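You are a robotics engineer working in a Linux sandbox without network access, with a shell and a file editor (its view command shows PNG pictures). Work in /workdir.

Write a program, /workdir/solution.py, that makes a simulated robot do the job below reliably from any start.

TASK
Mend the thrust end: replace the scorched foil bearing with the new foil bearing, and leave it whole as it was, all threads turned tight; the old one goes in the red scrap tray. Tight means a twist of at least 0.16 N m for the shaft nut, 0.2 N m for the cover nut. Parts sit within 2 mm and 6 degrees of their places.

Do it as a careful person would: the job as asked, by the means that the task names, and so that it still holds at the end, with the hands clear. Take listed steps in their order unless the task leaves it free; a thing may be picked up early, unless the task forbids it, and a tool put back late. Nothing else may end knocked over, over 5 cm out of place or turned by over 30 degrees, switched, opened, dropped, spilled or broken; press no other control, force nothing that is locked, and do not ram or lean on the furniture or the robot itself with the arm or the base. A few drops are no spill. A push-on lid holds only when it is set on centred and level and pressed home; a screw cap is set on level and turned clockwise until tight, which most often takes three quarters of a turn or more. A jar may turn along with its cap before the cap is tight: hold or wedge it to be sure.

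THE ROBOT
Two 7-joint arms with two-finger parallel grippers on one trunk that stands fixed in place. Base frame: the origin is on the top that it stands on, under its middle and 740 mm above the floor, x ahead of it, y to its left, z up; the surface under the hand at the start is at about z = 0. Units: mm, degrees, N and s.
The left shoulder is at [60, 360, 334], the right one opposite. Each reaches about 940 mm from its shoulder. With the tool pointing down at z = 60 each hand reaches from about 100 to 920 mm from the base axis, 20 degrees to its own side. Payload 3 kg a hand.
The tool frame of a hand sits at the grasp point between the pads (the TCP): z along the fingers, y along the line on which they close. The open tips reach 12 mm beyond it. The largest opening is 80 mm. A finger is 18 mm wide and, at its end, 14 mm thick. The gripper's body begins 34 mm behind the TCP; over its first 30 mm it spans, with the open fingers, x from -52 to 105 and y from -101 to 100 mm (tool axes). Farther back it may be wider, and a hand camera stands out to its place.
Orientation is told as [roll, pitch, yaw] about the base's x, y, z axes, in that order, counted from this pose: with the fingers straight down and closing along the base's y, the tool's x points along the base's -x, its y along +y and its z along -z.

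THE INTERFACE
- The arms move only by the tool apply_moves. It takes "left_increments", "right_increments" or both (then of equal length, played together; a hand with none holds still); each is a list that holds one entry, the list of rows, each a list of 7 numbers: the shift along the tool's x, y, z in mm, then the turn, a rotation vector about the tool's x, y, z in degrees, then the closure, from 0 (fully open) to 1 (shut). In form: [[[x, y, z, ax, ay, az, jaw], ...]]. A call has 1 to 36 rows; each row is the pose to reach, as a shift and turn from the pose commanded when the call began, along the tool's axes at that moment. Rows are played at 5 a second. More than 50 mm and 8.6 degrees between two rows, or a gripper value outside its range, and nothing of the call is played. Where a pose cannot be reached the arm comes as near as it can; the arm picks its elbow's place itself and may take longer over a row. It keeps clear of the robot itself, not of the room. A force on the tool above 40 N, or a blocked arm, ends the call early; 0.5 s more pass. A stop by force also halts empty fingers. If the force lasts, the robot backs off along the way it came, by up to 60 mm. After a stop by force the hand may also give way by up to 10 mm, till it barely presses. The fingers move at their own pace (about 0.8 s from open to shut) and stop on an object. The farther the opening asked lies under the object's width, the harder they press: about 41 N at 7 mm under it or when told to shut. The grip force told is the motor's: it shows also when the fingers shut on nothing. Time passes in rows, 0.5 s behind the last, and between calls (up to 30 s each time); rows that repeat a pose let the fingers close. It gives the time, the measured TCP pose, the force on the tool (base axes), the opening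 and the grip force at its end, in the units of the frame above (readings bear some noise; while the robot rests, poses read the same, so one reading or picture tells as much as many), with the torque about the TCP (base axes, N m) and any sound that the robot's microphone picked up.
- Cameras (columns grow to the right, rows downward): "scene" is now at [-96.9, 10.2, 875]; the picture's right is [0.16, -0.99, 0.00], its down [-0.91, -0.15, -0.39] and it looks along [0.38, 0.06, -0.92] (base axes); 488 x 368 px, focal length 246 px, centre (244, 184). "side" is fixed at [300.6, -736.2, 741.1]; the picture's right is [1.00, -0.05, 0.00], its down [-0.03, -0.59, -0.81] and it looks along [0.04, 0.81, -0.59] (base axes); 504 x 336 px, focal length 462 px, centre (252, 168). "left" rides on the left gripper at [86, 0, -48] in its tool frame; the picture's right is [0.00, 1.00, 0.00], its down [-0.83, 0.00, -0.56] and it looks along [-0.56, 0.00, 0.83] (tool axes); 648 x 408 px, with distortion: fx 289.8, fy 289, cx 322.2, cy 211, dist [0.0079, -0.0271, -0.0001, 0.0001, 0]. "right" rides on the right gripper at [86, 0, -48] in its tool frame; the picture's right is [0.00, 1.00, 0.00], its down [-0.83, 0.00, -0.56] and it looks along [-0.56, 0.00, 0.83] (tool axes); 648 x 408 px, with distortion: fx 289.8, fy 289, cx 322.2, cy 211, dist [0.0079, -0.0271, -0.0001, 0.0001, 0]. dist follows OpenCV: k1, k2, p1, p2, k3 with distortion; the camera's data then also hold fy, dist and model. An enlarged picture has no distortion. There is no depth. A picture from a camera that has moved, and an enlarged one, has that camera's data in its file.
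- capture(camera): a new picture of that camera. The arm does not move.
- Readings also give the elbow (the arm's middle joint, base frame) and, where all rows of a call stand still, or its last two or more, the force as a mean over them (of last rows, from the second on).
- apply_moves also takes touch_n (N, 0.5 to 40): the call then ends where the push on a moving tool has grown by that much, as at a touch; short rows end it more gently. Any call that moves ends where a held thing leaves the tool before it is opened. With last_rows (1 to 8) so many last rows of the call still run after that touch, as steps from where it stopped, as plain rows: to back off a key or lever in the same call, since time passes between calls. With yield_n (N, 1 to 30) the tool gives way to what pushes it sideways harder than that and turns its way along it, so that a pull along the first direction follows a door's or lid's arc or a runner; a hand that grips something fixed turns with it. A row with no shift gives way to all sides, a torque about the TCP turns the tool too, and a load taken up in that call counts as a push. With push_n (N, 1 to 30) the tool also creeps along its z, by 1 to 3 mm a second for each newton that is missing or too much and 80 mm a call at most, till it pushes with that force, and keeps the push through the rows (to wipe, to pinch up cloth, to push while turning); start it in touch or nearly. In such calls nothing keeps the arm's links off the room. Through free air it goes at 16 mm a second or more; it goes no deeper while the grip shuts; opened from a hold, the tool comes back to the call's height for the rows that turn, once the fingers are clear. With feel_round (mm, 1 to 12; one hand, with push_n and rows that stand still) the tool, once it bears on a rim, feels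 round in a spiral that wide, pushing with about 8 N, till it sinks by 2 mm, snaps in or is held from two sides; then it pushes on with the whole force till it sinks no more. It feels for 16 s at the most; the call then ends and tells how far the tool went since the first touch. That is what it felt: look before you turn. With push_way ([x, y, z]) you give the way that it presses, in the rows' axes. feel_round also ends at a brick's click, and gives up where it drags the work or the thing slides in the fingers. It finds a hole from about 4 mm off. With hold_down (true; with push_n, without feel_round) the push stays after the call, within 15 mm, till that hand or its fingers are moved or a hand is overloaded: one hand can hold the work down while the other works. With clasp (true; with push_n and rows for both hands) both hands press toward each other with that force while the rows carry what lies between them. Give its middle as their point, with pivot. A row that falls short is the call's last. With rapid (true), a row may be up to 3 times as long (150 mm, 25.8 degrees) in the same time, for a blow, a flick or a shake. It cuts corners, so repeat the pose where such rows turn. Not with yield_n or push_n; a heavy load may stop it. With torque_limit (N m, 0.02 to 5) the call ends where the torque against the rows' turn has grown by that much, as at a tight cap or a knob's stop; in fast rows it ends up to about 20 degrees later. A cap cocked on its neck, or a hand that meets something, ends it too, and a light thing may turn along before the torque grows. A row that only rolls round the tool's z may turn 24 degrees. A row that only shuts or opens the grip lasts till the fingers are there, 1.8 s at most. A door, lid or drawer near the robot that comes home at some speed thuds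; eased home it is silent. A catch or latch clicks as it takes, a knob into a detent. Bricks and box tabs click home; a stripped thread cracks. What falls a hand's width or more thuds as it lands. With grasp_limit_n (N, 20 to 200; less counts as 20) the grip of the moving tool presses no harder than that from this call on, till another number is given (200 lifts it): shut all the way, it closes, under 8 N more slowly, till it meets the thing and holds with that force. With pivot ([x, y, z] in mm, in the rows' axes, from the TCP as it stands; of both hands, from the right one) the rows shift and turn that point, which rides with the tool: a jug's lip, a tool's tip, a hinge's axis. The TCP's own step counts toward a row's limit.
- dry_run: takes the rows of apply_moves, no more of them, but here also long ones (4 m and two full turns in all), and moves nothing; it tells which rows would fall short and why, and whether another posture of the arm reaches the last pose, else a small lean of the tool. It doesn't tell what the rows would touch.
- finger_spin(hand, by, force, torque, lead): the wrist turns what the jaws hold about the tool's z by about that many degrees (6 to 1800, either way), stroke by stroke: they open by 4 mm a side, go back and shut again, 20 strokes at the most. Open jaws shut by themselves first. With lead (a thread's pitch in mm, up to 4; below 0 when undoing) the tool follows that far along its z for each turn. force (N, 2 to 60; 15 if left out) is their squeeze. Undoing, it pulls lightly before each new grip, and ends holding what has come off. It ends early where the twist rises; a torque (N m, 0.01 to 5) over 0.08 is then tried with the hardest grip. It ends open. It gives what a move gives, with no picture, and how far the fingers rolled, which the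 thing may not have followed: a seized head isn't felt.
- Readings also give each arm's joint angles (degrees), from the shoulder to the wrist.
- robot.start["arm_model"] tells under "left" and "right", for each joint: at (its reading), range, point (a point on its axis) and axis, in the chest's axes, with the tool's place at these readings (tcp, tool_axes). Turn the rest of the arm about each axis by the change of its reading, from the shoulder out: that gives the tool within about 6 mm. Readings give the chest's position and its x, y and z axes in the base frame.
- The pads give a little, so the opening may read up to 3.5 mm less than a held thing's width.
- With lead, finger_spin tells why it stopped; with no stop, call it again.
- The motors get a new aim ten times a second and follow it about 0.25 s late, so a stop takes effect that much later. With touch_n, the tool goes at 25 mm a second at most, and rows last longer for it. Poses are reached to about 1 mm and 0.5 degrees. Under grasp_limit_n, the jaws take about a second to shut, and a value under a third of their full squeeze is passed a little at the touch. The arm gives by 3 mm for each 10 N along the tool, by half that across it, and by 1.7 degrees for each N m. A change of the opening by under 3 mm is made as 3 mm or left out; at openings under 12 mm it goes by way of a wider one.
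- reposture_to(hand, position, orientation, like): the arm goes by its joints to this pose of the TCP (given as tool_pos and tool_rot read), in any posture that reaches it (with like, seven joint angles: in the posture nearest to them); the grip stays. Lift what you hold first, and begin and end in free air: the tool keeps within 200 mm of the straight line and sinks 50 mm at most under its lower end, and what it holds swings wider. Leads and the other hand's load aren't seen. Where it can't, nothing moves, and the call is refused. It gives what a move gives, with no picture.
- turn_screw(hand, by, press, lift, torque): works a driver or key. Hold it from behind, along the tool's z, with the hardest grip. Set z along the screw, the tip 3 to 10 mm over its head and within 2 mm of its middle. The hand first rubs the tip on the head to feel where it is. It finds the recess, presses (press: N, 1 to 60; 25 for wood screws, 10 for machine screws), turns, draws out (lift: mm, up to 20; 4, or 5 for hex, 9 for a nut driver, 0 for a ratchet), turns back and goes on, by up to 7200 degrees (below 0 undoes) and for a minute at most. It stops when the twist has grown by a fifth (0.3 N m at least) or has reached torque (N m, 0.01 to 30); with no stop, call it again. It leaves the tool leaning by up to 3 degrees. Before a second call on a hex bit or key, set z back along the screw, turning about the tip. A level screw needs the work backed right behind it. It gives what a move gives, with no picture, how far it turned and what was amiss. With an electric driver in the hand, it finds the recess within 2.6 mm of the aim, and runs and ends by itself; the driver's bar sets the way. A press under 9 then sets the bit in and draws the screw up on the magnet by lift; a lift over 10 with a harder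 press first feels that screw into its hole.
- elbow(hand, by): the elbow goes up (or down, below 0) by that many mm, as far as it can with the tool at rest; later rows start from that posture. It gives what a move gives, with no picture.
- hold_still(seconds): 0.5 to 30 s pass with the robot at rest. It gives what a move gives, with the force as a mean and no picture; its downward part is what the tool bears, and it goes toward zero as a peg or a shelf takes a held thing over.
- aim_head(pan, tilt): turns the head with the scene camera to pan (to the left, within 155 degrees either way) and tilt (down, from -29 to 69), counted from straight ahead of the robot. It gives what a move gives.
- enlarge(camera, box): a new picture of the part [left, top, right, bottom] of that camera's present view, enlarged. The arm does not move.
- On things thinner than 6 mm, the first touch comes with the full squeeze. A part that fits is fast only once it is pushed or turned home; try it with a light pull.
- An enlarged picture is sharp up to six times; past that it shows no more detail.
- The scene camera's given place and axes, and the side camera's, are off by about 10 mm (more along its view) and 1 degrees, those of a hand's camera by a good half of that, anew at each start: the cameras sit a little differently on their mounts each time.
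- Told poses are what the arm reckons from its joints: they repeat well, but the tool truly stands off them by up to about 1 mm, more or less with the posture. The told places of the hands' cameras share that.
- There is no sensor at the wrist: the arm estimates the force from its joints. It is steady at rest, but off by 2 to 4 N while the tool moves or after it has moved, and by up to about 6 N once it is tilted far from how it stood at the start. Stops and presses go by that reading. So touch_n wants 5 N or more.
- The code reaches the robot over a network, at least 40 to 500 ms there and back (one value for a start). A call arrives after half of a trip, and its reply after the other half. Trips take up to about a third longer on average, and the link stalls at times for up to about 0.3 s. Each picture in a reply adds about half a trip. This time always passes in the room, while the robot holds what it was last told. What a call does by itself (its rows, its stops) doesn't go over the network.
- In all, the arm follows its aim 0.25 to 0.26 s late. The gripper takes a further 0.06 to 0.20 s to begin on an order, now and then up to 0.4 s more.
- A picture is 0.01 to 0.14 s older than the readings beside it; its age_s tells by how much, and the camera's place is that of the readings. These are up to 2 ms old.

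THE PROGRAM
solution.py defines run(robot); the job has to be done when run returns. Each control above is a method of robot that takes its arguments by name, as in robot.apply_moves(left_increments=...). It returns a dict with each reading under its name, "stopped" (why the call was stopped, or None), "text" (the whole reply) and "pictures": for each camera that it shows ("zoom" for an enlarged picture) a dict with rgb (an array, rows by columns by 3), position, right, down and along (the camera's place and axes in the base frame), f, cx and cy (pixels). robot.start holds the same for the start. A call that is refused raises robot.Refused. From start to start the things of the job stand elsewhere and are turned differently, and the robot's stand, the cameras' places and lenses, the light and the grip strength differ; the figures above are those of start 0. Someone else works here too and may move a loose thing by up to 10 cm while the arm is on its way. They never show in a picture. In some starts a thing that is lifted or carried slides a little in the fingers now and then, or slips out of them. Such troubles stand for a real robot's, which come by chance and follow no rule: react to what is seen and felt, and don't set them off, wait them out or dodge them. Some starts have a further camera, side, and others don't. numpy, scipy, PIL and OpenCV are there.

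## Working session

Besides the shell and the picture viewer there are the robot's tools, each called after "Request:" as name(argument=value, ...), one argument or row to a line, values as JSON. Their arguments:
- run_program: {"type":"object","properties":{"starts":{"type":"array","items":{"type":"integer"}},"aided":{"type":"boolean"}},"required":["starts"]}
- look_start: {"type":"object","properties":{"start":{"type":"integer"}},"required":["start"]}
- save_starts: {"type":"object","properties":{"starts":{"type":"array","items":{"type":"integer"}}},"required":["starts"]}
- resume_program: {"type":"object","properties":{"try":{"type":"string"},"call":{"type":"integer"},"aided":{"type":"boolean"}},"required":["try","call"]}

Start 0 reads:
time_s: 0.0
left_tool_pos: [542.7, 190.2, 383.3]
left_tool_rot: [0.0, 0.0, 0.0]
left_contact_force: [0.0, 0.0, 0.0]
left_ft_torque: [0.0, 0.0, 0.0]
left_gripper_width: 79.9
left_grip_force: 0.1
left_joint angles: [13.5, -8.2, 5.6, 120.3, 0.9, 67.9, 18.7]
left_elbow: [93.1, 344.0, 659.0]
right_tool_pos: [555.8, -298.3, 419.2]
right_tool_rot: [0.0, 0.0, 0.1]
right_contact_force: [-0.1, -0.1, 0.0]
right_ft_torque: [0.0, 0.0, 0.0]
right_gripper_width: 79.9
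right_grip_force: 0.2
right_joint angles: [4.3, -11.1, 2.5, 118.1, 0.5, 73.0, 6.6]
right_elbow: [80.0, -354.9, 659.9]
chest position: [-0.0, 0.0, 334.1]
chest axes: [[1.0, 0.0004, 0.0], [-0.0004, 1.0, 0.0], [0.0, 0.0, 1.0]]
head pan, tilt: [9.2, 67.1]
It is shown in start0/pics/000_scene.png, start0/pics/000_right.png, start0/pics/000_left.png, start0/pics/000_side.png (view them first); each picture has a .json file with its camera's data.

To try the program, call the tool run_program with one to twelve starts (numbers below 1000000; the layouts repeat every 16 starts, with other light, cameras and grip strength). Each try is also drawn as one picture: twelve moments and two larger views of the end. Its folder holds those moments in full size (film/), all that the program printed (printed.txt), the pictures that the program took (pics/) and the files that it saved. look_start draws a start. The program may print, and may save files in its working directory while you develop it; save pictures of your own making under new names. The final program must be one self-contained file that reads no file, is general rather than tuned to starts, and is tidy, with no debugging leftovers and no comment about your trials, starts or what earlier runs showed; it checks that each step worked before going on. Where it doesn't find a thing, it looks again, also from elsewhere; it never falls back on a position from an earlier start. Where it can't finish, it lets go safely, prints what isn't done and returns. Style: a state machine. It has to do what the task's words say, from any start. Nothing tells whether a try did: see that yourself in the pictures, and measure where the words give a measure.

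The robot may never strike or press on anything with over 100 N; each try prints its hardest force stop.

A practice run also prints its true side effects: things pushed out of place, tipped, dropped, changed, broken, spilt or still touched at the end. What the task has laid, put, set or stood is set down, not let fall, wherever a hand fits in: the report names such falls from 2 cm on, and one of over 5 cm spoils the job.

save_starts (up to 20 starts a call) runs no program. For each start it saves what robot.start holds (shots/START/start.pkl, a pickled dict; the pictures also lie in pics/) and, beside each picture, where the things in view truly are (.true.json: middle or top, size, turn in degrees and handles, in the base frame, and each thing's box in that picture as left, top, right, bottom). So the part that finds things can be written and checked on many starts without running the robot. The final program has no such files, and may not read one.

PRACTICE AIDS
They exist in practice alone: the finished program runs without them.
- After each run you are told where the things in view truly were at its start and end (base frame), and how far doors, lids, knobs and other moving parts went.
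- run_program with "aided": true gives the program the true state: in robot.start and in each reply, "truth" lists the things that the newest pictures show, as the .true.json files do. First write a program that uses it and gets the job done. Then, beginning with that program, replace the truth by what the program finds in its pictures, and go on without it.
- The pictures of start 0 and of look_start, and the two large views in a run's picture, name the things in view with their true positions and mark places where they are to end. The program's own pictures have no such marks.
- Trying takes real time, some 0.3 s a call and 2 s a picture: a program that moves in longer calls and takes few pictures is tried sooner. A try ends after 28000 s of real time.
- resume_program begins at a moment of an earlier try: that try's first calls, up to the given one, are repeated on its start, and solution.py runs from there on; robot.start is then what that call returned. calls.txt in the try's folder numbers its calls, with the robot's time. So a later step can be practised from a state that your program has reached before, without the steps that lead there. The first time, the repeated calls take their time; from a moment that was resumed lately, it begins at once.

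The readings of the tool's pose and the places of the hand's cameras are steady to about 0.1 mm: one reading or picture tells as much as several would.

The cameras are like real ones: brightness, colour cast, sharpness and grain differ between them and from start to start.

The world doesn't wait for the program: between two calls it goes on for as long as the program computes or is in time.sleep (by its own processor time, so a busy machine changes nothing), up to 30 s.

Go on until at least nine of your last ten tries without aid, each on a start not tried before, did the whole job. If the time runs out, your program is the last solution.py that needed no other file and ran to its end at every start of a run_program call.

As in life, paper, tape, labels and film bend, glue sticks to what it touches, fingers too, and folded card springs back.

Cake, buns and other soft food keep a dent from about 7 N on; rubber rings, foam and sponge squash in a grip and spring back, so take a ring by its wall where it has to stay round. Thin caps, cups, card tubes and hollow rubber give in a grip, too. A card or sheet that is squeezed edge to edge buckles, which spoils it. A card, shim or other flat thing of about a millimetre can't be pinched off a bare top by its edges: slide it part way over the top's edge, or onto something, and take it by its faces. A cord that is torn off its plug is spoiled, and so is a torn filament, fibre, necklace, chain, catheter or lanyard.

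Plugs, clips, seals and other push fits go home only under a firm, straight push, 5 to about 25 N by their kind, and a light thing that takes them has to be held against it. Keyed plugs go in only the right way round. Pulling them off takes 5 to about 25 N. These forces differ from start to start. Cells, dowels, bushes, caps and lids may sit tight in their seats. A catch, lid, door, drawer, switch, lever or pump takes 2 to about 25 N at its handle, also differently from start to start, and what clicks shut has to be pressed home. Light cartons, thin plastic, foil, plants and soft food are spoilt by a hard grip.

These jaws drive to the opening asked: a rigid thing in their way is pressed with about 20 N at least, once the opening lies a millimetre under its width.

```bash
cd /workdir; ls -laR . | head -50; cat start0/pics/*.json; nproc; free -g
```

```text
.:
total 16
drwxr-xr-x  4 agent agent 4096 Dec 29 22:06 .
drwxr-xr-x 22 root  root  4096 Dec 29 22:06 ..
drwxr-xr-x  2 agent agent 4096 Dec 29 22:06 pics
drwxr-xr-x  3 agent agent 4096 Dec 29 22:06 start0

./pics:
total 8
drwxr-xr-x 2 agent agent 4096 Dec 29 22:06 .
drwxr-xr-x 4 agent agent 4096 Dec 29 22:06 ..

./start0:
total 12
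drwxr-xr-x 3 agent agent 4096 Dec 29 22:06 .
drwxr-xr-x 4 agent agent 4096 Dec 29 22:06 ..
drwxr-xr-x 2 agent agent 4096 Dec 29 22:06 pics

./start0/pics:
total 1272
drwxr-xr-x 2 agent agent   4096 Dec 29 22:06 .
drwxr-xr-x 3 agent agent   4096 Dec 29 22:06 ..
-rw-r--r-- 1 agent agent    273 Jan  1  1970 000_left.json
-rw-r--r-- 1 agent agent 373705 Jan  1  1970 000_left.png
-rw-r--r-- 1 agent agent    273 Jan  1  1970 000_right.json
-rw-r--r-- 1 agent agent 394543 Jan  1  1970 000_right.png
-rw-r--r-- 1 agent agent    192 Jan  1  1970 000_scene.json
-rw-r--r-- 1 agent agent 269939 Jan  1  1970 000_scene.png
-rw-r--r-- 1 agent agent    196 Jan  1  1970 000_side.json
-rw-r--r-- 1 agent agent 232566 Jan  1  1970 000_side.png
{"position": [456.8, 190.5, 431.2], "right": [-0.0004, 1.0, -0.0004], "down": [0.8264, 0.0006, 0.5632], "along": [0.5632, -0.0002, -0.8264], "f": 289.8, "cx": 322.2, "cy": 211.0, "fy": 289.0, "dist": [0.0079, -0.0271, -0.0001, 0.0001, 0], "model": "radial", "age_s": 0.025}{"position": [469.8, -298.6, 466.8], "right": [-0.0006, 1.0, -0.0001], "down": [0.8263, 0.0006, 0.5631], "along": [0.5631, 0.0003, -0.8263], "f": 289.8, "cx": 322.2, "cy": 211.0, "fy": 289.0, "dist": [0.0079, -0.0271, -0.0001, 0.0001, 0], "model": "radial", "age_s": 0.047}{"position": [-96.9, 10.2, 875.0], "right": [0.1603, -0.9871, 0.0], "down": [-0.9093, -0.1476, -0.389], "along": [0.384, 0.0623, -0.9212], "f": 246.5, "cx": 244.0, "cy": 184.0, "age_s": 0.014}{"position": [300.6, -736.2, 741.1], "right": [0.9986, -0.0522, 0.0], "down": [-0.0309, -0.5908, -0.8062], "along": [0.0421, 0.8051, -0.5916], "f": 461.6, "cx": 252.0, "cy": 168.0, "age_s": 0.027}2
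               total        used        free      shared  buff/cache   available
Mem:               3           0           3           0           0           3
Swap:              0           0           0
```

View /workdir/start0/pics/000_scene.png

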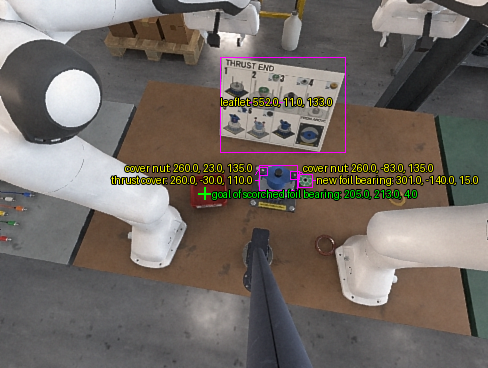

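View /workdir/start0/pics/000_right.png

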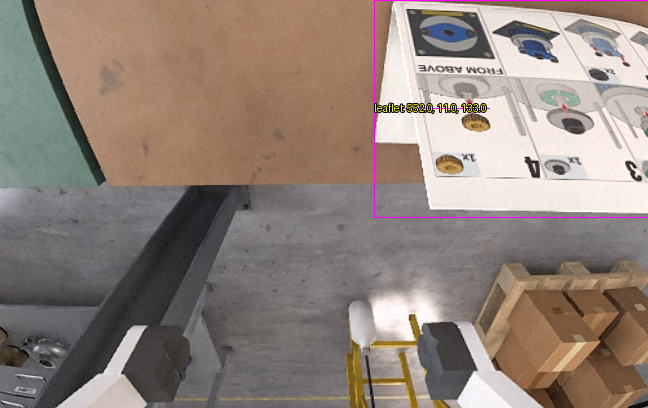

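View /workdir/start0/pics/000_left.png

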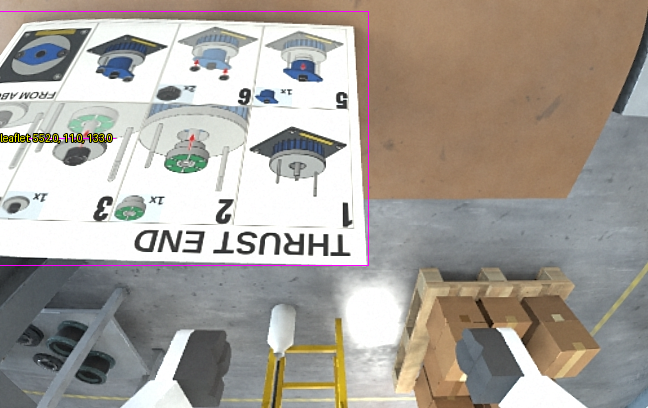

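View /workdir/start0/pics/000_side.png

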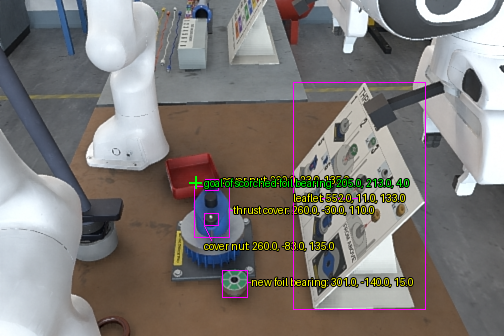

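Request:
save_starts(
  starts=[0,1,2,3,4,5,6,7,8,9,10,11,12,13,14,15],
)

```text
shots/0: start.pkl, pics/000_scene.true.json, pics/000_right.true.json, pics/000_left.true.json, pics/000_side.true.json
shots/1: start.pkl, pics/000_scene.true.json, pics/000_right.true.json, pics/000_left.true.json, pics/000_side.true.json
shots/2: start.pkl, pics/000_scene.true.json, pics/000_right.true.json, pics/000_left.true.json, pics/000_side.true.json
shots/3: start.pkl, pics/000_scene.true.json, pics/000_right.true.json, pics/000_left.true.json, pics/000_side.true.json
shots/4: start.pkl, pics/000_scene.true.json, pics/000_right.true.json, pics/000_left.true.json, pics/000_side.true.json
shots/5: start.pkl, pics/000_scene.true.json, pics/000_right.true.json, pics/000_left.true.json, pics/000_side.true.json
shots/6: start.pkl, pics/000_scene.true.json, pics/000_right.true.json, pics/000_left.true.json, pics/000_side.true.json
shots/7: start.pkl, pics/000_scene.true.json, pics/000_right.true.json, pics/000_left.true.json, pics/000_side.true.json
shots/8: start.pkl, pics/000_scene.true.json, pics/000_right.true.json, pics/000_left.true.json, pics/000_side.true.json
shots/9: start.pkl, pics/000_scene.true.json, pics/000_right.true.json, pics/000_left.true.json, pics/000_side.true.json
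shots/10: start.pkl, pics/000_scene.true.json, pics/000_right.true.json, pics/000_left.true.json, pics/000_side.true.json
shots/11: start.pkl, pics/000_scene.true.json, pics/000_right.true.json, pics/000_left.true.json, pics/000_side.true.json
shots/12: start.pkl, pics/000_scene.true.json, pics/000_right.true.json, pics/000_left.true.json, pics/000_side.true.json
shots/13: start.pkl, pics/000_scene.true.json, pics/000_right.true.json, pics/000_left.true.json, pics/000_side.true.json
shots/14: start.pkl, pics/000_scene.true.json, pics/000_right.true.json, pics/000_left.true.json, pics/000_side.true.json
shots/15: start.pkl, pics/000_scene.true.json, pics/000_right.true.json, pics/000_left.true.json, pics/000_side.true.json
```

Request:
look_start(
  start=1,
)

```text
time_s: 0.0
left_tool_pos: [439.4, 377.9, 338.5]
left_tool_rot: [0.0, 0.0, 0.0]
left_contact_force: [0.0, 0.0, 0.0]
left_ft_torque: [0.0, 0.0, 0.0]
left_gripper_width: 80.0
left_grip_force: 0.1
left_joint angles: [-3.0, -30.1, 0.3, 147.5, 0.2, 62.6, -2.8]
left_elbow: [-26.9, 354.9, 649.1]
right_tool_pos: [482.9, -44.9, 367.4]
right_tool_rot: [0.0, 0.0, 0.0]
right_contact_force: [0.2, -0.1, 0.0]
right_ft_torque: [0.01, 0.0, -0.01]
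right_gripper_width: 80.0
right_grip_force: 0.0
right_joint angles: [34.0, -4.9, 2.6, 119.0, 0.2, 66.0, 36.5]
right_elbow: [103.9, -325.8, 656.2]
chest position: [-0.2, 0.0, 333.8]
chest axes: [[1.0, 0.0004, 0.0], [-0.0004, 1.0, 0.0], [0.0, 0.0, 1.0]]
pictures: runs/002_start1/pics/000_scene.png, runs/002_start1/pics/000_right.png, runs/002_start1/pics/000_left.png, runs/002_start1/pics/000_side.png
```

```bash
cd /workdir; for i in 0 1; do for f in shots/$i/pics/*.true.json; do echo $f; cat $f; echo; done; done; python3 -c "
import pickle
d=pickle.load(open('shots/0/start.pkl','rb'))
for k,v in d.items():
    if k!='pictures': print(k, v)
for k,v in d['pictures'].items(): print(k,{a:(b if a!='rgb' else b.shape) for a,b in v.items()})
"; python3 -V; pip list 2>/dev/null
```

```text
shots/0/pics/000_left.true.json
{"time_s": 0.0, "things": [{"name": "new foil bearing", "centre": [301.0, -140.0, 15.0], "size": [50.0, 50.0, 30.0], "yaw": 56.0, "tilt": 0, "foot_top_z": [0.0, 30.0]}, {"name": "thrust cover", "centre": [260.0, -30.0, 110.0], "size": [132.0, 70.0, 80.0], "yaw": -90.0, "tilt": 0, "foot_top_z": [70.0, 150.0]}, {"name": "cover nut", "centre": [260.0, 23.0, 135.0], "size": [26.0, 26.0, 15.0], "yaw": -90.0, "tilt": 0, "foot_top_z": [128.0, 143.0]}, {"name": "cover nut", "centre": [260.0, -83.0, 135.0], "size": [26.0, 26.0, 15.0], "yaw": -90.0, "tilt": 0, "foot_top_z": [128.0, 143.0]}, {"name": "thrust scrap", "top": [205.0, 213.0, 4.0], "size": [124.0, 114.0], "yaw": -76.0}, {"name": "leaflet", "centre": [552.0, 11.0, 133.0], "size": [420.0, 193.0, 265.0], "yaw": -92.0, "tilt": 0, "foot_top_z": [0.0, 265.0], "box": [-63, 11, 368, 265]}]}
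shots/0/pics/000_right.true.json
{"time_s": 0.0, "things": [{"name": "new foil bearing", "centre": [301.0, -140.0, 15.0], "size": [50.0, 50.0, 30.0], "yaw": 56.0, "tilt": 0, "foot_top_z": [0.0, 30.0]}, {"name": "thrust cover", "centre": [260.0, -30.0, 110.0], "size": [132.0, 70.0, 80.0], "yaw": -90.0, "tilt": 0, "foot_top_z": [70.0, 150.0]}, {"name": "cover nut", "centre": [260.0, 23.0, 135.0], "size": [26.0, 26.0, 15.0], "yaw": -90.0, "tilt": 0, "foot_top_z": [128.0, 143.0]}, {"name": "cover nut", "centre": [260.0, -83.0, 135.0], "size": [26.0, 26.0, 15.0], "yaw": -90.0, "tilt": 0, "foot_top_z": [128.0, 143.0]}, {"name": "thrust scrap", "top": [205.0, 213.0, 4.0], "size": [124.0, 114.0], "yaw": -76.0}, {"name": "leaflet", "centre": [552.0, 11.0, 133.0], "size": [420.0, 193.0, 265.0], "yaw": -92.0, "tilt": 0, "foot_top_z": [0.0, 265.0], "box": [374, 0, 708, 217]}]}
shots/0/pics/000_scene.true.json
{"time_s": 0.0, "things": [{"name": "new foil bearing", "centre": [301.0, -140.0, 15.0], "size": [50.0, 50.0, 30.0], "yaw": 56.0, "tilt": 0, "foot_top_z": [0.0, 30.0], "box": [298, 174, 312, 187]}, {"name": "thrust cover", "centre": [260.0, -30.0, 110.0], "size": [132.0, 70.0, 80.0], "yaw": -90.0, "tilt": 0, "foot_top_z": [70.0, 150.0], "box": [259, 165, 297, 190]}, {"name": "cover nut", "centre": [260.0, 23.0, 135.0], "size": [26.0, 26.0, 15.0], "yaw": -90.0, "tilt": 0, "foot_top_z": [128.0, 143.0], "box": [259, 167, 267, 175]}, {"name": "cover nut", "centre": [260.0, -83.0, 135.0], "size": [26.0, 26.0, 15.0], "yaw": -90.0, "tilt": 0, "foot_top_z": [128.0, 143.0], "box": [290, 171, 299, 179]}, {"name": "thrust scrap", "top": [205.0, 213.0, 4.0], "size": [124.0, 114.0], "yaw": -76.0}, {"name": "leaflet", "centre": [552.0, 11.0, 133.0], "size": [420.0, 193.0, 265.0], "yaw": -92.0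, "tilt": 0, "foot_top_z": [0.0, 265.0], "box": [220, 57, 345, 152]}]}
shots/0/pics/000_side.true.json
{"time_s": 0.0, "things": [{"name": "new foil bearing", "centre": [301.0, -140.0, 15.0], "size": [50.0, 50.0, 30.0], "yaw": 56.0, "tilt": 0, "foot_top_z": [0.0, 30.0], "box": [222, 270, 247, 297]}, {"name": "thrust cover", "centre": [260.0, -30.0, 110.0], "size": [132.0, 70.0, 80.0], "yaw": -90.0, "tilt": 0, "foot_top_z": [70.0, 150.0], "box": [194, 186, 229, 237]}, {"name": "cover nut", "centre": [260.0, 23.0, 135.0], "size": [26.0, 26.0, 15.0], "yaw": -90.0, "tilt": 0, "foot_top_z": [128.0, 143.0], "box": [205, 179, 218, 190]}, {"name": "cover nut", "centre": [260.0, -83.0, 135.0], "size": [26.0, 26.0, 15.0], "yaw": -90.0, "tilt": 0, "foot_top_z": [128.0, 143.0], "box": [204, 213, 218, 225]}, {"name": "thrust scrap", "top": [205.0, 213.0, 4.0], "size": [124.0, 114.0], "yaw": -76.0}, {"name": "leaflet", "centre": [552.0, 11.0, 133.0], "size": [420.0, 193.0, 265.0], "yaw": -92.0, "tilt": 0, "foot_top_z": [0.0, 265.0], "box": [293, 82, 425, 309]}]}
shots/1/pics/000_left.true.json
{"time_s": 0.0, "things": [{"name": "new foil bearing", "centre": [155.0, 93.0, 15.0], "size": [50.0, 50.0, 30.0], "yaw": -50.0, "tilt": 0, "foot_top_z": [0.0, 30.0]}, {"name": "thrust cover", "centre": [310.0, 20.0, 110.0], "size": [132.0, 70.0, 80.0], "yaw": -90.0, "tilt": 0, "foot_top_z": [70.0, 150.0], "box": [-15, -52, 76, 78]}, {"name": "cover nut", "centre": [310.0, 73.0, 135.0], "size": [26.0, 26.0, 15.0], "yaw": -90.0, "tilt": 0, "foot_top_z": [128.0, 143.0], "box": [-18, -13, 24, 45]}, {"name": "cover nut", "centre": [310.0, -33.0, 135.0], "size": [26.0, 26.0, 15.0], "yaw": -90.0, "tilt": 0, "foot_top_z": [128.0, 143.0]}, {"name": "thrust scrap", "top": [300.0, 340.0, 4.0], "size": [124.0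, 114.0], "yaw": -90.0}, {"name": "leaflet", "centre": [616.0, 35.0, 133.0], "size": [420.0, 193.0, 265.0], "yaw": -94.0, "tilt": 0, "foot_top_z": [0.0, 265.0], "box": [-59, 143, 246, 407]}, {"name": "red scrap tray", "centre": [300.0, 340.0, 18.0], "size": [130.0, 120.0, 35.0], "yaw": -90.0, "tilt": 0, "foot_top_z": [0.0, 35.0], "box": [206, -107, 358, 30]}]}
shots/1/pics/000_right.true.json
{"time_s": 0.0, "things": [{"name": "new foil bearing", "centre": [155.0, 93.0, 15.0], "size": [50.0, 50.0, 30.0], "yaw": -50.0, "tilt": 0, "foot_top_z": [0.0, 30.0]}, {"name": "thrust cover", "centre": [310.0, 20.0, 110.0], "size": [132.0, 70.0, 80.0], "yaw": -90.0, "tilt": 0, "foot_top_z": [70.0, 150.0], "box": [336, -108, 495, -52]}, {"name": "cover nut", "centre": [310.0, 73.0, 135.0], "size": [26.0, 26.0, 15.0], "yaw": -90.0, "tilt": 0, "foot_top_z": [128.0, 143.0]}, {"name": "cover nut", "centre": [310.0, -33.0, 135.0], "size": [26.0, 26.0, 15.0], "yaw": -90.0, "tilt": 0, "foot_top_z": [128.0, 143.0]}, {"name": "thrust scrap", "top": [300.0, 340.0, 4.0], "size": [124.0, 114.0], "yaw": -90.0}, {"name": "leaflet", "centre": [616.0, 35.0, 133.0], "size": [420.0, 193.0, 265.0], "yaw": -94.0, "tilt": 0, "foot_top_z": [0.0, 265.0], "box": [190, 108, 605, 362]}, {"name": "red scrap tray", "centre": [300.0, 340.0, 18.0], "size": [130.0, 120.0, 35.0], "yaw": -90.0, "tilt": 0, "foot_top_z": [0.0, 35.0], "box": [581, -76, 652, 54]}]}
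shots/1/pics/000_scene.true.json
{"time_s": 0.0, "things": [{"name": "new foil bearing", "centre": [155.0, 93.0, 15.0], "size": [50.0, 50.0, 30.0], "yaw": -50.0, "tilt": 0, "foot_top_z": [0.0, 30.0], "box": [258, 206, 279, 226]}, {"name": "thrust cover", "centre": [310.0, 20.0, 110.0], "size": [132.0, 70.0, 80.0], "yaw": -90.0, "tilt": 0, "foot_top_z": [70.0, 150.0], "box": [275, 131, 331, 165]}, {"name": "cover nut", "centre": [310.0, 73.0, 135.0], "size": [26.0, 26.0, 15.0], "yaw": -90.0, "tilt": 0, "foot_top_z": [128.0, 143.0], "box": [275, 138, 287, 149]}, {"name": "cover nut", "centre": [310.0, -33.0, 135.0], "size": [26.0, 26.0, 15.0], "yaw": -90.0, "tilt": 0, "foot_top_z": [128.0, 143.0], "box": [321, 139, 333, 151]}, {"name": "thrust scrap", "top": [300.0, 340.0, 4.0], "size": [124.0, 114.0], "yaw": -90.0}, {"name": "leaflet", "centre": [616.0, 35.0, 133.0], "size": [420.0, 193.0, 265.0], "yaw": -94.0, "tilt": 0, "foot_top_z": [0.0, 265.0], "box": [212, 0, 380, 91]}, {"name": "red scrap tray", "centre": [300.0, 340.0, 18.0], "size": [130.0, 120.0, 35.0], "yaw": -90.0, "tilt": 0, "foot_top_z": [0.0, 35.0], "box": [147, 133, 201, 182]}]}
shots/1/pics/000_side.true.json
{"time_s": 0.0, "things": [{"name": "new foil bearing", "centre": [155.0, 93.0, 15.0], "size": [50.0, 50.0, 30.0], "yaw": -50.0, "tilt": 0, "foot_top_z": [0.0, 30.0], "box": [289, 192, 309, 211]}, {"name": "thrust cover", "centre": [310.0, 20.0, 110.0], "size": [132.0, 70.0, 80.0], "yaw": -90.0, "tilt": 0, "foot_top_z": [70.0, 150.0], "box": [225, 140, 252, 177]}, {"name": "cover nut", "centre": [310.0, 73.0, 135.0], "size": [26.0, 26.0, 15.0], "yaw": -90.0, "tilt": 0, "foot_top_z": [128.0, 143.0], "box": [233, 156, 244, 165]}, {"name": "cover nut", "centre": [310.0, -33.0, 135.0], "size": [26.0, 26.0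, 15.0], "yaw": -90.0, "tilt": 0, "foot_top_z": [128.0, 143.0], "box": [234, 134, 244, 142]}, {"name": "thrust scrap", "top": [300.0, 340.0, 4.0], "size": [124.0, 114.0], "yaw": -90.0}, {"name": "leaflet", "centre": [616.0, 35.0, 133.0], "size": [420.0, 193.0, 265.0], "yaw": -94.0, "tilt": 0, "foot_top_z": [0.0, 265.0], "box": [41, 92, 178, 255]}, {"name": "red scrap tray", "centre": [300.0, 340.0, 18.0], "size": [130.0, 120.0, 35.0], "yaw": -90.0, "tilt": 0, "foot_top_z": [0.0, 35.0], "box": [213, 251, 274, 312]}]}
stopped None
text time_s: 0.0
left_tool_pos: [542.7, 190.2, 383.3]
left_tool_rot: [0.0, 0.0, 0.0]
left_contact_force: [0.0, 0.0, 0.0]
left_ft_torque: [0.0, 0.0, 0.0]
left_gripper_width: 79.9
left_grip_force: 0.1
left_joint angles: [13.5, -8.2, 5.6, 120.3, 0.9, 67.9, 18.7]
left_elbow: [93.1, 344.0, 659.0]
right_tool_pos: [555.8, -298.3, 419.2]
right_tool_rot: [0.0, 0.0, 0.1]
right_contact_force: [-0.1, -0.1, 0.0]
right_ft_torque: [0.0, 0.0, 0.0]
right_gripper_width: 79.9
right_grip_force: 0.2
right_joint angles: [4.3, -11.1, 2.5, 118.1, 0.5, 73.0, 6.6]
right_elbow: [80.0, -354.9, 659.9]
chest position: [-0.0, 0.0, 334.1]
chest axes: [[1.0, 0.0004, 0.0], [-0.0004, 1.0, 0.0], [0.0, 0.0, 1.0]]
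head pan, tilt: [9.2, 67.1]
time_s 0.0
left_tool_pos [542.7, 190.2, 383.3]
left_tool_rot [0.0, 0.0, 0.0]
left_contact_force [0.0, 0.0, 0.0]
left_ft_torque [0.0, 0.0, 0.0]
left_gripper_width 79.9
left_grip_force 0.1
left_joint angles [13.5, -8.2, 5.6, 120.3, 0.9, 67.9, 18.7]
left_elbow [93.1, 344.0, 659.0]
right_tool_pos [555.8, -298.3, 419.2]
right_tool_rot [0.0, 0.0, 0.1]
right_contact_force [-0.1, -0.1, 0.0]
right_ft_torque [0.0, 0.0, 0.0]
right_gripper_width 79.9
right_grip_force 0.2
right_joint angles [4.3, -11.1, 2.5, 118.1, 0.5, 73.0, 6.6]
right_elbow [80.0, -354.9, 659.9]
chest position [-0.0, 0.0, 334.1]
chest axes [[1.0, 0.0004, 0.0], [-0.0004, 1.0, 0.0], [0.0, 0.0, 1.0]]
head pan, tilt [9.2, 67.1]
arm_model {'left': {'at': [13.53, -8.22, 5.58, 120.25, 0.89, 67.95, 18.73], 'range': [[-164.0, 164.0], [-99.0, 99.0], [-164.0, 164.0], [6.0, 174.0], [-164.0, 164.0], [-33.0, 179.0], [-209.0, 119.0]], 'point': [[60.0, 360.0, 0.0], [60.0, 360.0, 0.0], [16.1, 370.6, 312.8], [93.2, 343.8, 324.5], [459.2, 218.4, 256.7], [459.2, 218.4, 256.7], [542.5, 190.1, 149.7]], 'axis': [[0.0, 0.0, -1.0], [0.2339, 0.9723, 0.0], [0.139, -0.0334, -0.9897], [0.3264, 0.9451, 0.0139], [-0.8777, 0.2975, 0.3757], [0.3209, 0.9471, -0.0004], [0.0004, 0.0003, 1.0]], 'slides': [False, False, False, False, False, False, False], 'tcp': [542.4, 190.1, 49.7], 'tool_axes': [[-1.0, -0.0003, 0.0004], [-0.0003, 1.0, -0.0003], [-0.0004, -0.0003, -1.0]]}, 'right': {'at': [4.32, -11.1, 2.52, 118.13, 0.52, 72.97, 6.61], 'range': [[-164.0, 164.0], [-99.0, 99.0], [-164.0, 164.0], [6.0, 174.0], [-164.0, 164.0], [-33.0, 179.0], [-209.0, 119.0]], 'point': [[60.0, -360.0, 0.0], [60.0, -360.0, 0.0], [-0.7, -364.6, 310.1], [79.7, -354.9, 326.0], [468.3, -308.8, 292.3], [468.3, -308.8, 292.3], [555.7, -298.7, 185.3]],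 'axis': [[0.0, 0.0, 1.0], [-0.0753, 0.9972, 0.0], [-0.192, -0.0145, 0.9813], [-0.1183, 0.9929, -0.0085], [0.9496, 0.1107, -0.2931], [-0.1157, 0.9933, 0.0001], [-0.0003, 0.0001, -1.0]], 'slides': [False, False, False, False, False, False, False], 'tcp': [555.7, -298.6, 85.3], 'tool_axes': [[-1.0, -0.0005, 0.0003], [-0.0005, 1.0, 0.0001], [-0.0003, 0.0001, -1.0]]}}
scene {'position': array([-96.9,  10.2, 875. ]), 'right': array([ 0.1603, -0.9871,  0.    ]), 'down': array([-0.9093, -0.1476, -0.389 ]), 'along': array([ 0.384 ,  0.0623, -0.9212]), 'f': 246.5, 'cx': 244.0, 'cy': 184.0, 'age_s': 0.014, 'rgb': (368, 488, 3)}
right {'position': array([ 469.8, -298.6,  466.8]), 'right': array([-6.e-04,  1.e+00, -1.e-04]), 'down': array([8.263e-01, 6.000e-04, 5.631e-01]), 'along': array([ 5.631e-01,  3.000e-04, -8.263e-01]), 'f': 289.8, 'cx': 322.2, 'cy': 211.0, 'fy': 289.0, 'dist': array([ 0.0079, -0.0271, -0.0001,  0.0001,  0.    ]), 'model': 'radial', 'age_s': 0.047, 'rgb': (408, 648, 3)}
left {'position': array([456.8, 190.5, 431.2]), 'right': array([-4.e-04,  1.e+00, -4.e-04]), 'down': array([8.264e-01, 6.000e-04, 5.632e-01]), 'along': array([ 5.632e-01, -2.000e-04, -8.264e-01]), 'f': 289.8, 'cx': 322.2, 'cy': 211.0, 'fy': 289.0, 'dist': array([ 0.0079, -0.0271, -0.0001,  0.0001,  0.    ]), 'model': 'radial', 'age_s': 0.025, 'rgb': (408, 648, 3)}
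side {'position': array([ 300.6, -736.2,  741.1]), 'right': array([ 0.9986, -0.0522,  0.    ]), 'down': array([-0.0309, -0.5908, -0.8062]), 'along': array([ 0.0421,  0.8051, -0.5916]), 'f': 461.6, 'cx': 252.0, 'cy': 168.0, 'age_s': 0.027, 'rgb': (336, 504, 3)}
Python 3.13.15
```

```bash
cd /workdir; python3 - <<'E'
import pickle,json,numpy as np,cv2
ims=[]
for i in range(16):
    d=pickle.load(open(f'shots/{i}/start.pkl','rb'))
    t=json.load(open(f'shots/{i}/pics/000_scene.true.json'))['things']
    print(i,d['left_tool_pos'],d['right_tool_pos'],d['head pan, tilt'] if 'head pan, tilt' in d else None,d['chest position'],list(d['pictures']))
    for k,p in d['pictures'].items(): print('    ',k,p['rgb'].shape,p['f'],p['position'],p.get('dist'))
    for x in t: print('      ',x['name'],x.get('centre',x.get('top')),x['size'],x['yaw'])
    im=d['pictures']['scene']['rgb']
    im=cv2.resize(im,(488,368))
    ims.append(im)
M=np.vstack([np.hstack(ims[r*4:r*4+4]) for r in range(4)])
cv2.imwrite('pics/scenes.png',M[...,::-1])
E
python3 -c "import cv2,scipy,numpy;print(cv2.__version__,scipy.__version__,numpy.__version__)"
```

```text
0 [542.7, 190.2, 383.3] [555.8, -298.3, 419.2] [9.2, 67.1] [-0.0, 0.0, 334.1] ['scene', 'right', 'left', 'side']
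     scene (368, 488, 3) 246.5 [-96.9  10.2 875. ] None
     right (408, 648, 3) 289.8 [ 469.8 -298.6  466.8] [ 0.0079 -0.0271 -0.0001  0.0001  0.    ]
     left (408, 648, 3) 289.8 [456.8 190.5 431.2] [ 0.0079 -0.0271 -0.0001  0.0001  0.    ]
     side (336, 504, 3) 461.6 [ 300.6 -736.2  741.1] None
       new foil bearing [301.0, -140.0, 15.0] [50.0, 50.0, 30.0] 56.0
       thrust cover [260.0, -30.0, 110.0] [132.0, 70.0, 80.0] -90.0
       cover nut [260.0, 23.0, 135.0] [26.0, 26.0, 15.0] -90.0
       cover nut [260.0, -83.0, 135.0] [26.0, 26.0, 15.0] -90.0
       thrust scrap [205.0, 213.0, 4.0] [124.0, 114.0] -76.0
       leaflet [552.0, 11.0, 133.0] [420.0, 193.0, 265.0] -92.0
1 [439.4, 377.9, 338.5] [482.9, -44.9, 367.4] None [-0.2, 0.0, 333.8] ['scene', 'right', 'left', 'side']
     scene (368, 488, 3) 412.6 [  29.2  133.  1050.9] None
     right (408, 648, 3) 289.8 [397.4 -45.3 415.2] [ 0.0079 -0.0271 -0.0001  0.0001  0.    ]
     left (408, 648, 3) 289.8 [353.4 377.8 386.2] [ 0.0079 -0.0271 -0.0001  0.0001  0.    ]
     side (336, 504, 3) 390.4 [288.9 861.9 684.5] None
       new foil bearing [155.0, 93.0, 15.0] [50.0, 50.0, 30.0] -50.0
       thrust cover [310.0, 20.0, 110.0] [132.0, 70.0, 80.0] -90.0
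       cover nut [310.0, 73.0, 135.0] [26.0, 26.0, 15.0] -90.0
       cover nut [310.0, -33.0, 135.0] [26.0, 26.0, 15.0] -90.0
       thrust scrap [300.0, 340.0, 4.0] [124.0, 114.0] -90.0
       leaflet [616.0, 35.0, 133.0] [420.0, 193.0, 265.0] -94.0
       red scrap tray [300.0, 340.0, 18.0] [130.0, 120.0, 35.0] -90.0
2 [543.7, 296.4, 421.1] [532.3, -142.2, 415.6] None [-0.0, 0.1, 334.0] ['scene', 'right', 'left', 'side']
     scene (368, 488, 3) 505.5 [-151.5  135.1 1395.5] None
     right (408, 648, 3) 289.8 [ 446.9 -142.5  463.3] [ 0.0079 -0.0271 -0.0001  0.0001  0.    ]
     left (408, 648, 3) 289.8 [457.8 296.5 468.7] [ 0.0079 -0.0271 -0.0001  0.0001  0.    ]
     side (336, 504, 3) 445.4 [-151.9 -414.6  845.4] None
       new foil bearing [117.0, 48.0, 15.0] [50.0, 50.0, 30.0] -20.0
       thrust cover [260.0, -30.0, 110.0] [132.0, 70.0, 80.0] -90.0
       cover nut [260.0, 23.0, 135.0] [26.0, 26.0, 15.0] -90.0
       cover nut [260.0, -83.0, 135.0] [26.0, 26.0, 15.0] -90.0
       thrust scrap [250.0, 290.0, 4.0] [124.0, 114.0] -90.0
       leaflet [549.0, -28.0, 133.0] [420.0, 193.0, 265.0] -94.0
3 [573.1, 367.5, 428.8] [530.9, -92.1, 406.6] None [-0.0, -0.1, 334.0] ['scene', 'right', 'left', 'side']
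     scene (368, 488, 3) 427.3 [ 151.9  285.4 1053.6] None
     right (408, 648, 3) 289.8 [445.7 -91.8 454.3] [ 0.0079 -0.0271 -0.0001  0.0001  0.    ]
     left (408, 648, 3) 289.8 [487.2 367.4 476.8] [ 0.0079 -0.0271 -0.0001  0.0001  0.    ]
     side (336, 504, 3) 381.1 [-170.4 -178.2  880.5] None
       new foil bearing [248.0, 129.0, 15.0] [50.0, 50.0, 30.0] 146.0
       thrust cover [260.0, -30.0, 110.0] [132.0, 70.0, 80.0] -90.0
       cover nut [260.0, 23.0, 135.0] [26.0, 26.0, 15.0] -90.0
       cover nut [260.0, -83.0, 135.0] [26.0, 26.0, 15.0] -90.0
       thrust scrap [250.0, 290.0, 4.0] [124.0, 114.0] -90.0
       leaflet [527.0, 80.0, 133.0] [420.0, 193.0, 265.0] -105.0
4 [551.6, 325.7, 333.5] [574.1, -144.1, 396.5] None [0.2, 0.1, 334.0] ['scene', 'right', 'left', 'side']
     scene (368, 488, 3) 427.9 [  31.8  108.8 1071.8] None
     right (408, 648, 3) 289.8 [ 487.8 -143.5  444.4] [ 0.0079 -0.0271 -0.0001  0.0001  0.    ]
     left (408, 648, 3) 289.8 [466.  326.  381.6] [ 0.0079 -0.0271 -0.0001  0.0001  0.    ]
     side (336, 504, 3) 461.6 [ -216.3 -1348.2   843.8] None
       new foil bearing [150.0, 51.0, 15.0] [50.0, 50.0, 30.0] -27.0
       thrust cover [310.0, 20.0, 110.0] [132.0, 70.0, 80.0] -90.0
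       cover nut [310.0, 73.0, 135.0] [26.0, 26.0, 15.0] -90.0
       cover nut [310.0, -33.0, 135.0] [26.0, 26.0, 15.0] -90.0
       thrust scrap [325.0, 202.0, 4.0] [124.0, 114.0] 55.0
       leaflet [541.0, 5.0, 133.0] [420.0, 193.0, 265.0] -86.0
       red scrap tray [325.0, 202.0, 18.0] [130.0, 120.0, 35.0] 55.0
5 [463.2, 486.5, 360.3] [574.9, -8.9, 373.0] None [0.1, 0.2, 334.0] ['scene', 'right', 'left', 'side']
     scene (368, 488, 3) 373.9 [ -31.9  149.8 1009. ] None
     right (408, 648, 3) 289.8 [488.9  -9.1 420.5] [ 0.0079 -0.0271 -0.0001  0.0001  0.    ]
     left (408, 648, 3) 289.8 [377.5 486.7 408. ] [ 0.0079 -0.0271 -0.0001  0.0001  0.    ]
     side (336, 504, 3) 454.0 [785.2 562.6 756.5] None
       new foil bearing [233.0, 168.0, 15.0] [50.0, 50.0, 30.0] -86.0
       thrust cover [310.0, 20.0, 110.0] [132.0, 70.0, 80.0] -90.0
       cover nut [310.0, 73.0, 135.0] [26.0, 26.0, 15.0] -90.0
       cover nut [310.0, -33.0, 135.0] [26.0, 26.0, 15.0] -90.0
       thrust scrap [300.0, 340.0, 4.0] [124.0, 114.0] -90.0
       leaflet [520.0, -72.0, 133.0] [420.0, 193.0, 265.0] -96.0
       red scrap tray [300.0, 340.0, 18.0] [130.0, 120.0, 35.0] -90.0
6 [417.6, 302.6, 401.2] [479.6, -71.9, 365.8] None [-0.1, -0.2, 334.0] ['scene', 'right', 'left', 'side']
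     scene (368, 488, 3) 360.5 [-103.6   93.2  989.8] None
     right (408, 648, 3) 289.8 [393.6 -71.7 413.6] [ 0.0079 -0.0271 -0.0001  0.0001  0.    ]
     left (408, 648, 3) 289.8 [331.6 302.2 449.1] [ 0.0079 -0.0271 -0.0001  0.0001  0.    ]
     side (336, 504, 3) 372.9 [ 336.6 -571.6  725.5] None
       new foil bearing [120.0, 21.0, 15.0] [50.0, 50.0, 30.0] 111.0
       thrust cover [260.0, -30.0, 110.0] [132.0, 70.0, 80.0] -90.0
       cover nut [260.0, 23.0, 135.0] [26.0, 26.0, 15.0] -90.0
       cover nut [260.0, -83.0, 135.0] [26.0, 26.0, 15.0] -90.0
       thrust scrap [250.0, 290.0, 4.0] [124.0, 114.0] -90.0
       leaflet [484.0, -113.0, 133.0] [420.0, 193.0, 265.0] -102.0
       red scrap tray [250.0, 290.0, 18.0] [130.0, 120.0, 35.0] -90.0
7 [519.0, 459.7, 381.7] [607.8, -66.0, 330.3] None [0.0, -0.2, 333.8] ['scene', 'right', 'left', 'side']
     scene (368, 488, 3) 505.5 [ 284.3  263.6 1086.5] None
     right (408, 648, 3) 289.8 [523.3 -66.4 376.1] [ 0.0079 -0.0271 -0.0001  0.0001  0.    ]
     left (408, 648, 3) 289.8 [433.3 459.7 429.3] [ 0.0079 -0.0271 -0.0001  0.0001  0.    ]
     side (336, 504, 3) 416.0 [-173.4 -269.7  865.7] None
       new foil bearing [123.0, 151.0, 15.0] [50.0, 50.0, 30.0] 60.0
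       thrust cover [260.0, -30.0, 110.0] [132.0, 70.0, 80.0] -90.0
       cover nut [260.0, 23.0, 135.0] [26.0, 26.0, 15.0] -90.0
       cover nut [260.0, -83.0, 135.0] [26.0, 26.0, 15.0] -90.0
       thrust scrap [250.0, 290.0, 4.0] [124.0, 114.0] -90.0
       leaflet [494.0, -35.0, 133.0] [420.0, 193.0, 265.0] -102.0
8 [539.7, 305.9, 387.3] [613.6, -263.0, 417.5] None [0.1, -0.2, 334.0] ['scene', 'right', 'left', 'side']
     scene (368, 488, 3) 384.4 [ -26.8   62.4 1065.2] None
     right (408, 648, 3) 289.8 [ 528.1 -263.5  465.7] [ 0.0079 -0.0271 -0.0001  0.0001  0.    ]
     left (408, 648, 3) 289.8 [453.7 306.1 435.1] [ 0.0079 -0.0271 -0.0001  0.0001  0.    ]
     side (336, 504, 3) 431.7 [857.6   9.  943.5] None
       new foil bearing [255.0, -188.0, 15.0] [50.0, 50.0, 30.0] 33.0
       thrust cover [260.0, -30.0, 110.0] [132.0, 70.0, 80.0] -90.0
       cover nut [260.0, 23.0, 135.0] [26.0, 26.0, 15.0] -90.0
       cover nut [260.0, -83.0, 135.0] [26.0, 26.0, 15.0] -90.0
       thrust scrap [250.0, 290.0, 4.0] [124.0, 114.0] -90.0
       leaflet [561.0, -31.0, 133.0] [420.0, 193.0, 265.0] -86.0
9 [570.3, 310.1, 328.9] [576.5, -154.5, 338.4] None [-0.1, -0.1, 334.1] ['scene', 'right', 'left', 'side']
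     scene (368, 488, 3) 505.5 [ 242.7  220.  1035.6] None
     right (408, 648, 3) 289.8 [ 490.3 -154.4  386.3] [ 0.0079 -0.0271 -0.0001  0.0001  0.    ]
     left (408, 648, 3) 289.8 [484.8 310.  376.7] [ 0.0079 -0.0271 -0.0001  0.0001  0.    ]
     side (336, 504, 3) 461.6 [  85.4 -566.3  710.5] None
       new foil bearing [223.0, 107.0, 15.0] [50.0, 50.0, 30.0] -119.0
       thrust cover [310.0, -30.0, 110.0] [132.0, 70.0, 80.0] -90.0
       cover nut [310.0, 23.0, 135.0] [26.0, 26.0, 15.0] -90.0
       cover nut [310.0, -83.0, 135.0] [26.0, 26.0, 15.0] -90.0
       thrust scrap [346.0, 134.0, 4.0] [124.0, 114.0] 102.0
       leaflet [614.0, -18.0, 133.0] [420.0, 193.0, 265.0] -95.0
       red scrap tray [346.0, 134.0, 18.0] [130.0, 120.0, 35.0] 102.0
10 [462.5, 390.1, 384.1] [609.8, -21.0, 397.5] None [0.0, 0.1, 334.1] ['scene', 'right', 'left', 'side']
     scene (368, 488, 3) 505.5 [-142.5   58.5 1352.7] None
     right (408, 648, 3) 289.8 [524.3 -20.9 445.5] [ 0.0079 -0.0271 -0.0001  0.0001  0.    ]
     left (408, 648, 3) 289.8 [376.7 390.1 431.8] [ 0.0079 -0.0271 -0.0001  0.0001  0.    ]
     side (336, 504, 3) 461.6 [-202.5 -374.   696.7] None
       new foil bearing [178.0, 190.0, 15.0] [50.0, 50.0, 30.0] -164.0
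       thrust cover [310.0, 20.0, 110.0] [132.0, 70.0, 80.0] -90.0
       cover nut [310.0, 73.0, 135.0] [26.0, 26.0, 15.0] -90.0
       cover nut [310.0, -33.0, 135.0] [26.0, 26.0, 15.0] -90.0
       thrust scrap [300.0, 340.0, 4.0] [124.0, 114.0] -90.0
       leaflet [535.0, 120.0, 133.0] [420.0, 193.0, 265.0] -94.0
       red scrap tray [300.0, 340.0, 18.0] [130.0, 120.0, 35.0] -90.0
11 [440.6, 507.0, 366.8] [482.8, 47.6, 413.8] None [0.3, 0.0, 333.9] ['scene', 'right', 'left', 'side']
     scene (368, 488, 3) 365.6 [  30.9  133.4 1023.3] None
     right (408, 648, 3) 289.8 [397.5  47.5 461.2] [ 0.0079 -0.0271 -0.0001  0.0001  0.    ]
     left (408, 648, 3) 289.8 [354.9 506.8 414.4] [ 0.0079 -0.0271 -0.0001  0.0001  0.    ]
     side (336, 504, 3) 445.6 [-101.9 -360.5  672.5] None
       new foil bearing [154.0, 126.0, 15.0] [50.0, 50.0, 30.0] 170.0
       thrust cover [310.0, 120.0, 110.0] [132.0, 70.0, 80.0] -90.0
       cover nut [310.0, 173.0, 135.0] [26.0, 26.0, 15.0] -90.0
       cover nut [310.0, 67.0, 135.0] [26.0, 26.0, 15.0] -90.0
       thrust scrap [300.0, 440.0, 4.0] [124.0, 114.0] -90.0
       leaflet [585.0, 173.0, 133.0] [420.0, 193.0, 265.0] -100.0
       red scrap tray [300.0, 440.0, 18.0] [130.0, 120.0, 35.0] -90.0
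12 [425.1, 303.1, 375.9] [631.0, -173.6, 383.2] None [-0.1, 0.0, 334.0] ['scene', 'right', 'left', 'side']
     scene (368, 488, 3) 505.5 [-137.9  105.4 1357.2] None
     right (408, 648, 3) 289.8 [ 545.  -173.1  430.9] [ 0.0079 -0.0271 -0.0001  0.0001  0.    ]
     left (408, 648, 3) 289.8 [339.2 302.5 423.9] [ 0.0079 -0.0271 -0.0001  0.0001  0.    ]
     side (336, 504, 3) 461.6 [126.8 669.8 766.4] None
       new foil bearing [308.0, 138.0, 15.0] [50.0, 50.0, 30.0] 103.0
       thrust cover [260.0, -30.0, 110.0] [132.0, 70.0, 80.0] -90.0
       cover nut [260.0, 23.0, 135.0] [26.0, 26.0, 15.0] -90.0
       cover nut [260.0, -83.0, 135.0] [26.0, 26.0, 15.0] -90.0
       thrust scrap [171.0, 156.0, 4.0] [124.0, 114.0] 53.0
       leaflet [527.0, -144.0, 133.0] [420.0, 193.0, 265.0] -99.0
13 [498.7, 408.8, 392.4] [554.6, -71.4, 327.7] None [0.2, -0.0, 334.0] ['scene', 'right', 'left', 'side']
     scene (368, 488, 3) 378.7 [ -48.9 -104.8 1090.8] None
     right (408, 648, 3) 289.8 [469.2 -71.9 375.5] [ 0.0079 -0.0271 -0.0001  0.0001  0.    ]
     left (408, 648, 3) 289.8 [412.8 408.7 440.1] [ 0.0079 -0.0271 -0.0001  0.0001  0.    ]
     side (336, 504, 3) 461.6 [ 124.2 -662.6  813.4] None
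       new foil bearing [298.0, 170.0, 15.0] [50.0, 50.0, 30.0] -23.0
       thrust cover [260.0, -30.0, 110.0] [132.0, 70.0, 80.0] -90.0
       cover nut [260.0, 23.0, 135.0] [26.0, 26.0, 15.0] -90.0
       cover nut [260.0, -83.0, 135.0] [26.0, 26.0, 15.0] -90.0
       thrust scrap [133.0, 194.0, 4.0] [124.0, 114.0] 42.0
       leaflet [568.0, -164.0, 133.0] [420.0, 193.0, 265.0] -80.0
14 [461.3, 231.7, 424.7] [568.9, -105.5, 378.8] None [0.1, -0.1, 334.0] ['scene', 'right', 'left', 'side']
     scene (368, 488, 3) 505.5 [ 233.    76.5 1010.9] None
     right (408, 648, 3) 289.8 [ 483.4 -106.1  426.4] [ 0.0079 -0.0271 -0.0001  0.0001  0.    ]
     left (408, 648, 3) 289.8 [375.6 231.9 472.5] [ 0.0079 -0.0271 -0.0001  0.0001  0.    ]
     side (336, 504, 3) 461.6 [  50.6 -563.7  683. ] None
       new foil bearing [282.0, -89.0, 15.0] [50.0, 50.0, 30.0] -100.0
       thrust cover [310.0, 20.0, 110.0] [132.0, 70.0, 80.0] -90.0
       cover nut [310.0, 73.0, 135.0] [26.0, 26.0, 15.0] -90.0
       cover nut [310.0, -33.0, 135.0] [26.0, 26.0, 15.0] -90.0
       thrust scrap [254.0, 215.0, 4.0] [124.0, 114.0] -97.0
       leaflet [569.0, -44.0, 133.0] [420.0, 193.0, 265.0] -80.0
15 [472.7, 477.7, 362.7] [553.3, 21.3, 425.1] None [0.0, -0.0, 334.0] ['scene', 'right', 'left', 'side']
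     scene (368, 488, 3) 406.3 [  51.7   62.2 1093.4] None
     right (408, 648, 3) 289.8 [467.6  21.  472.8] [ 0.0079 -0.0271 -0.0001  0.0001  0.    ]
     left (408, 648, 3) 289.8 [386.7 477.7 410.5] [ 0.0079 -0.0271 -0.0001  0.0001  0.    ]
     side (336, 504, 3) 414.5 [121.1 855.7 770.6] None
       new foil bearing [105.0, 204.0, 15.0] [50.0, 50.0, 30.0] 105.0
       thrust cover [310.0, 20.0, 110.0] [132.0, 70.0, 80.0] -90.0
       cover nut [310.0, 73.0, 135.0] [26.0, 26.0, 15.0] -90.0
       cover nut [310.0, -33.0, 135.0] [26.0, 26.0, 15.0] -90.0
       thrust scrap [300.0, 340.0, 4.0] [124.0, 114.0] -90.0
       leaflet [604.0, -29.0, 133.0] [420.0, 193.0, 265.0] -96.0
       red scrap tray [300.0, 340.0, 18.0] [130.0, 120.0, 35.0] -90.0
4.12.0 1.16.1 2.3.5
```

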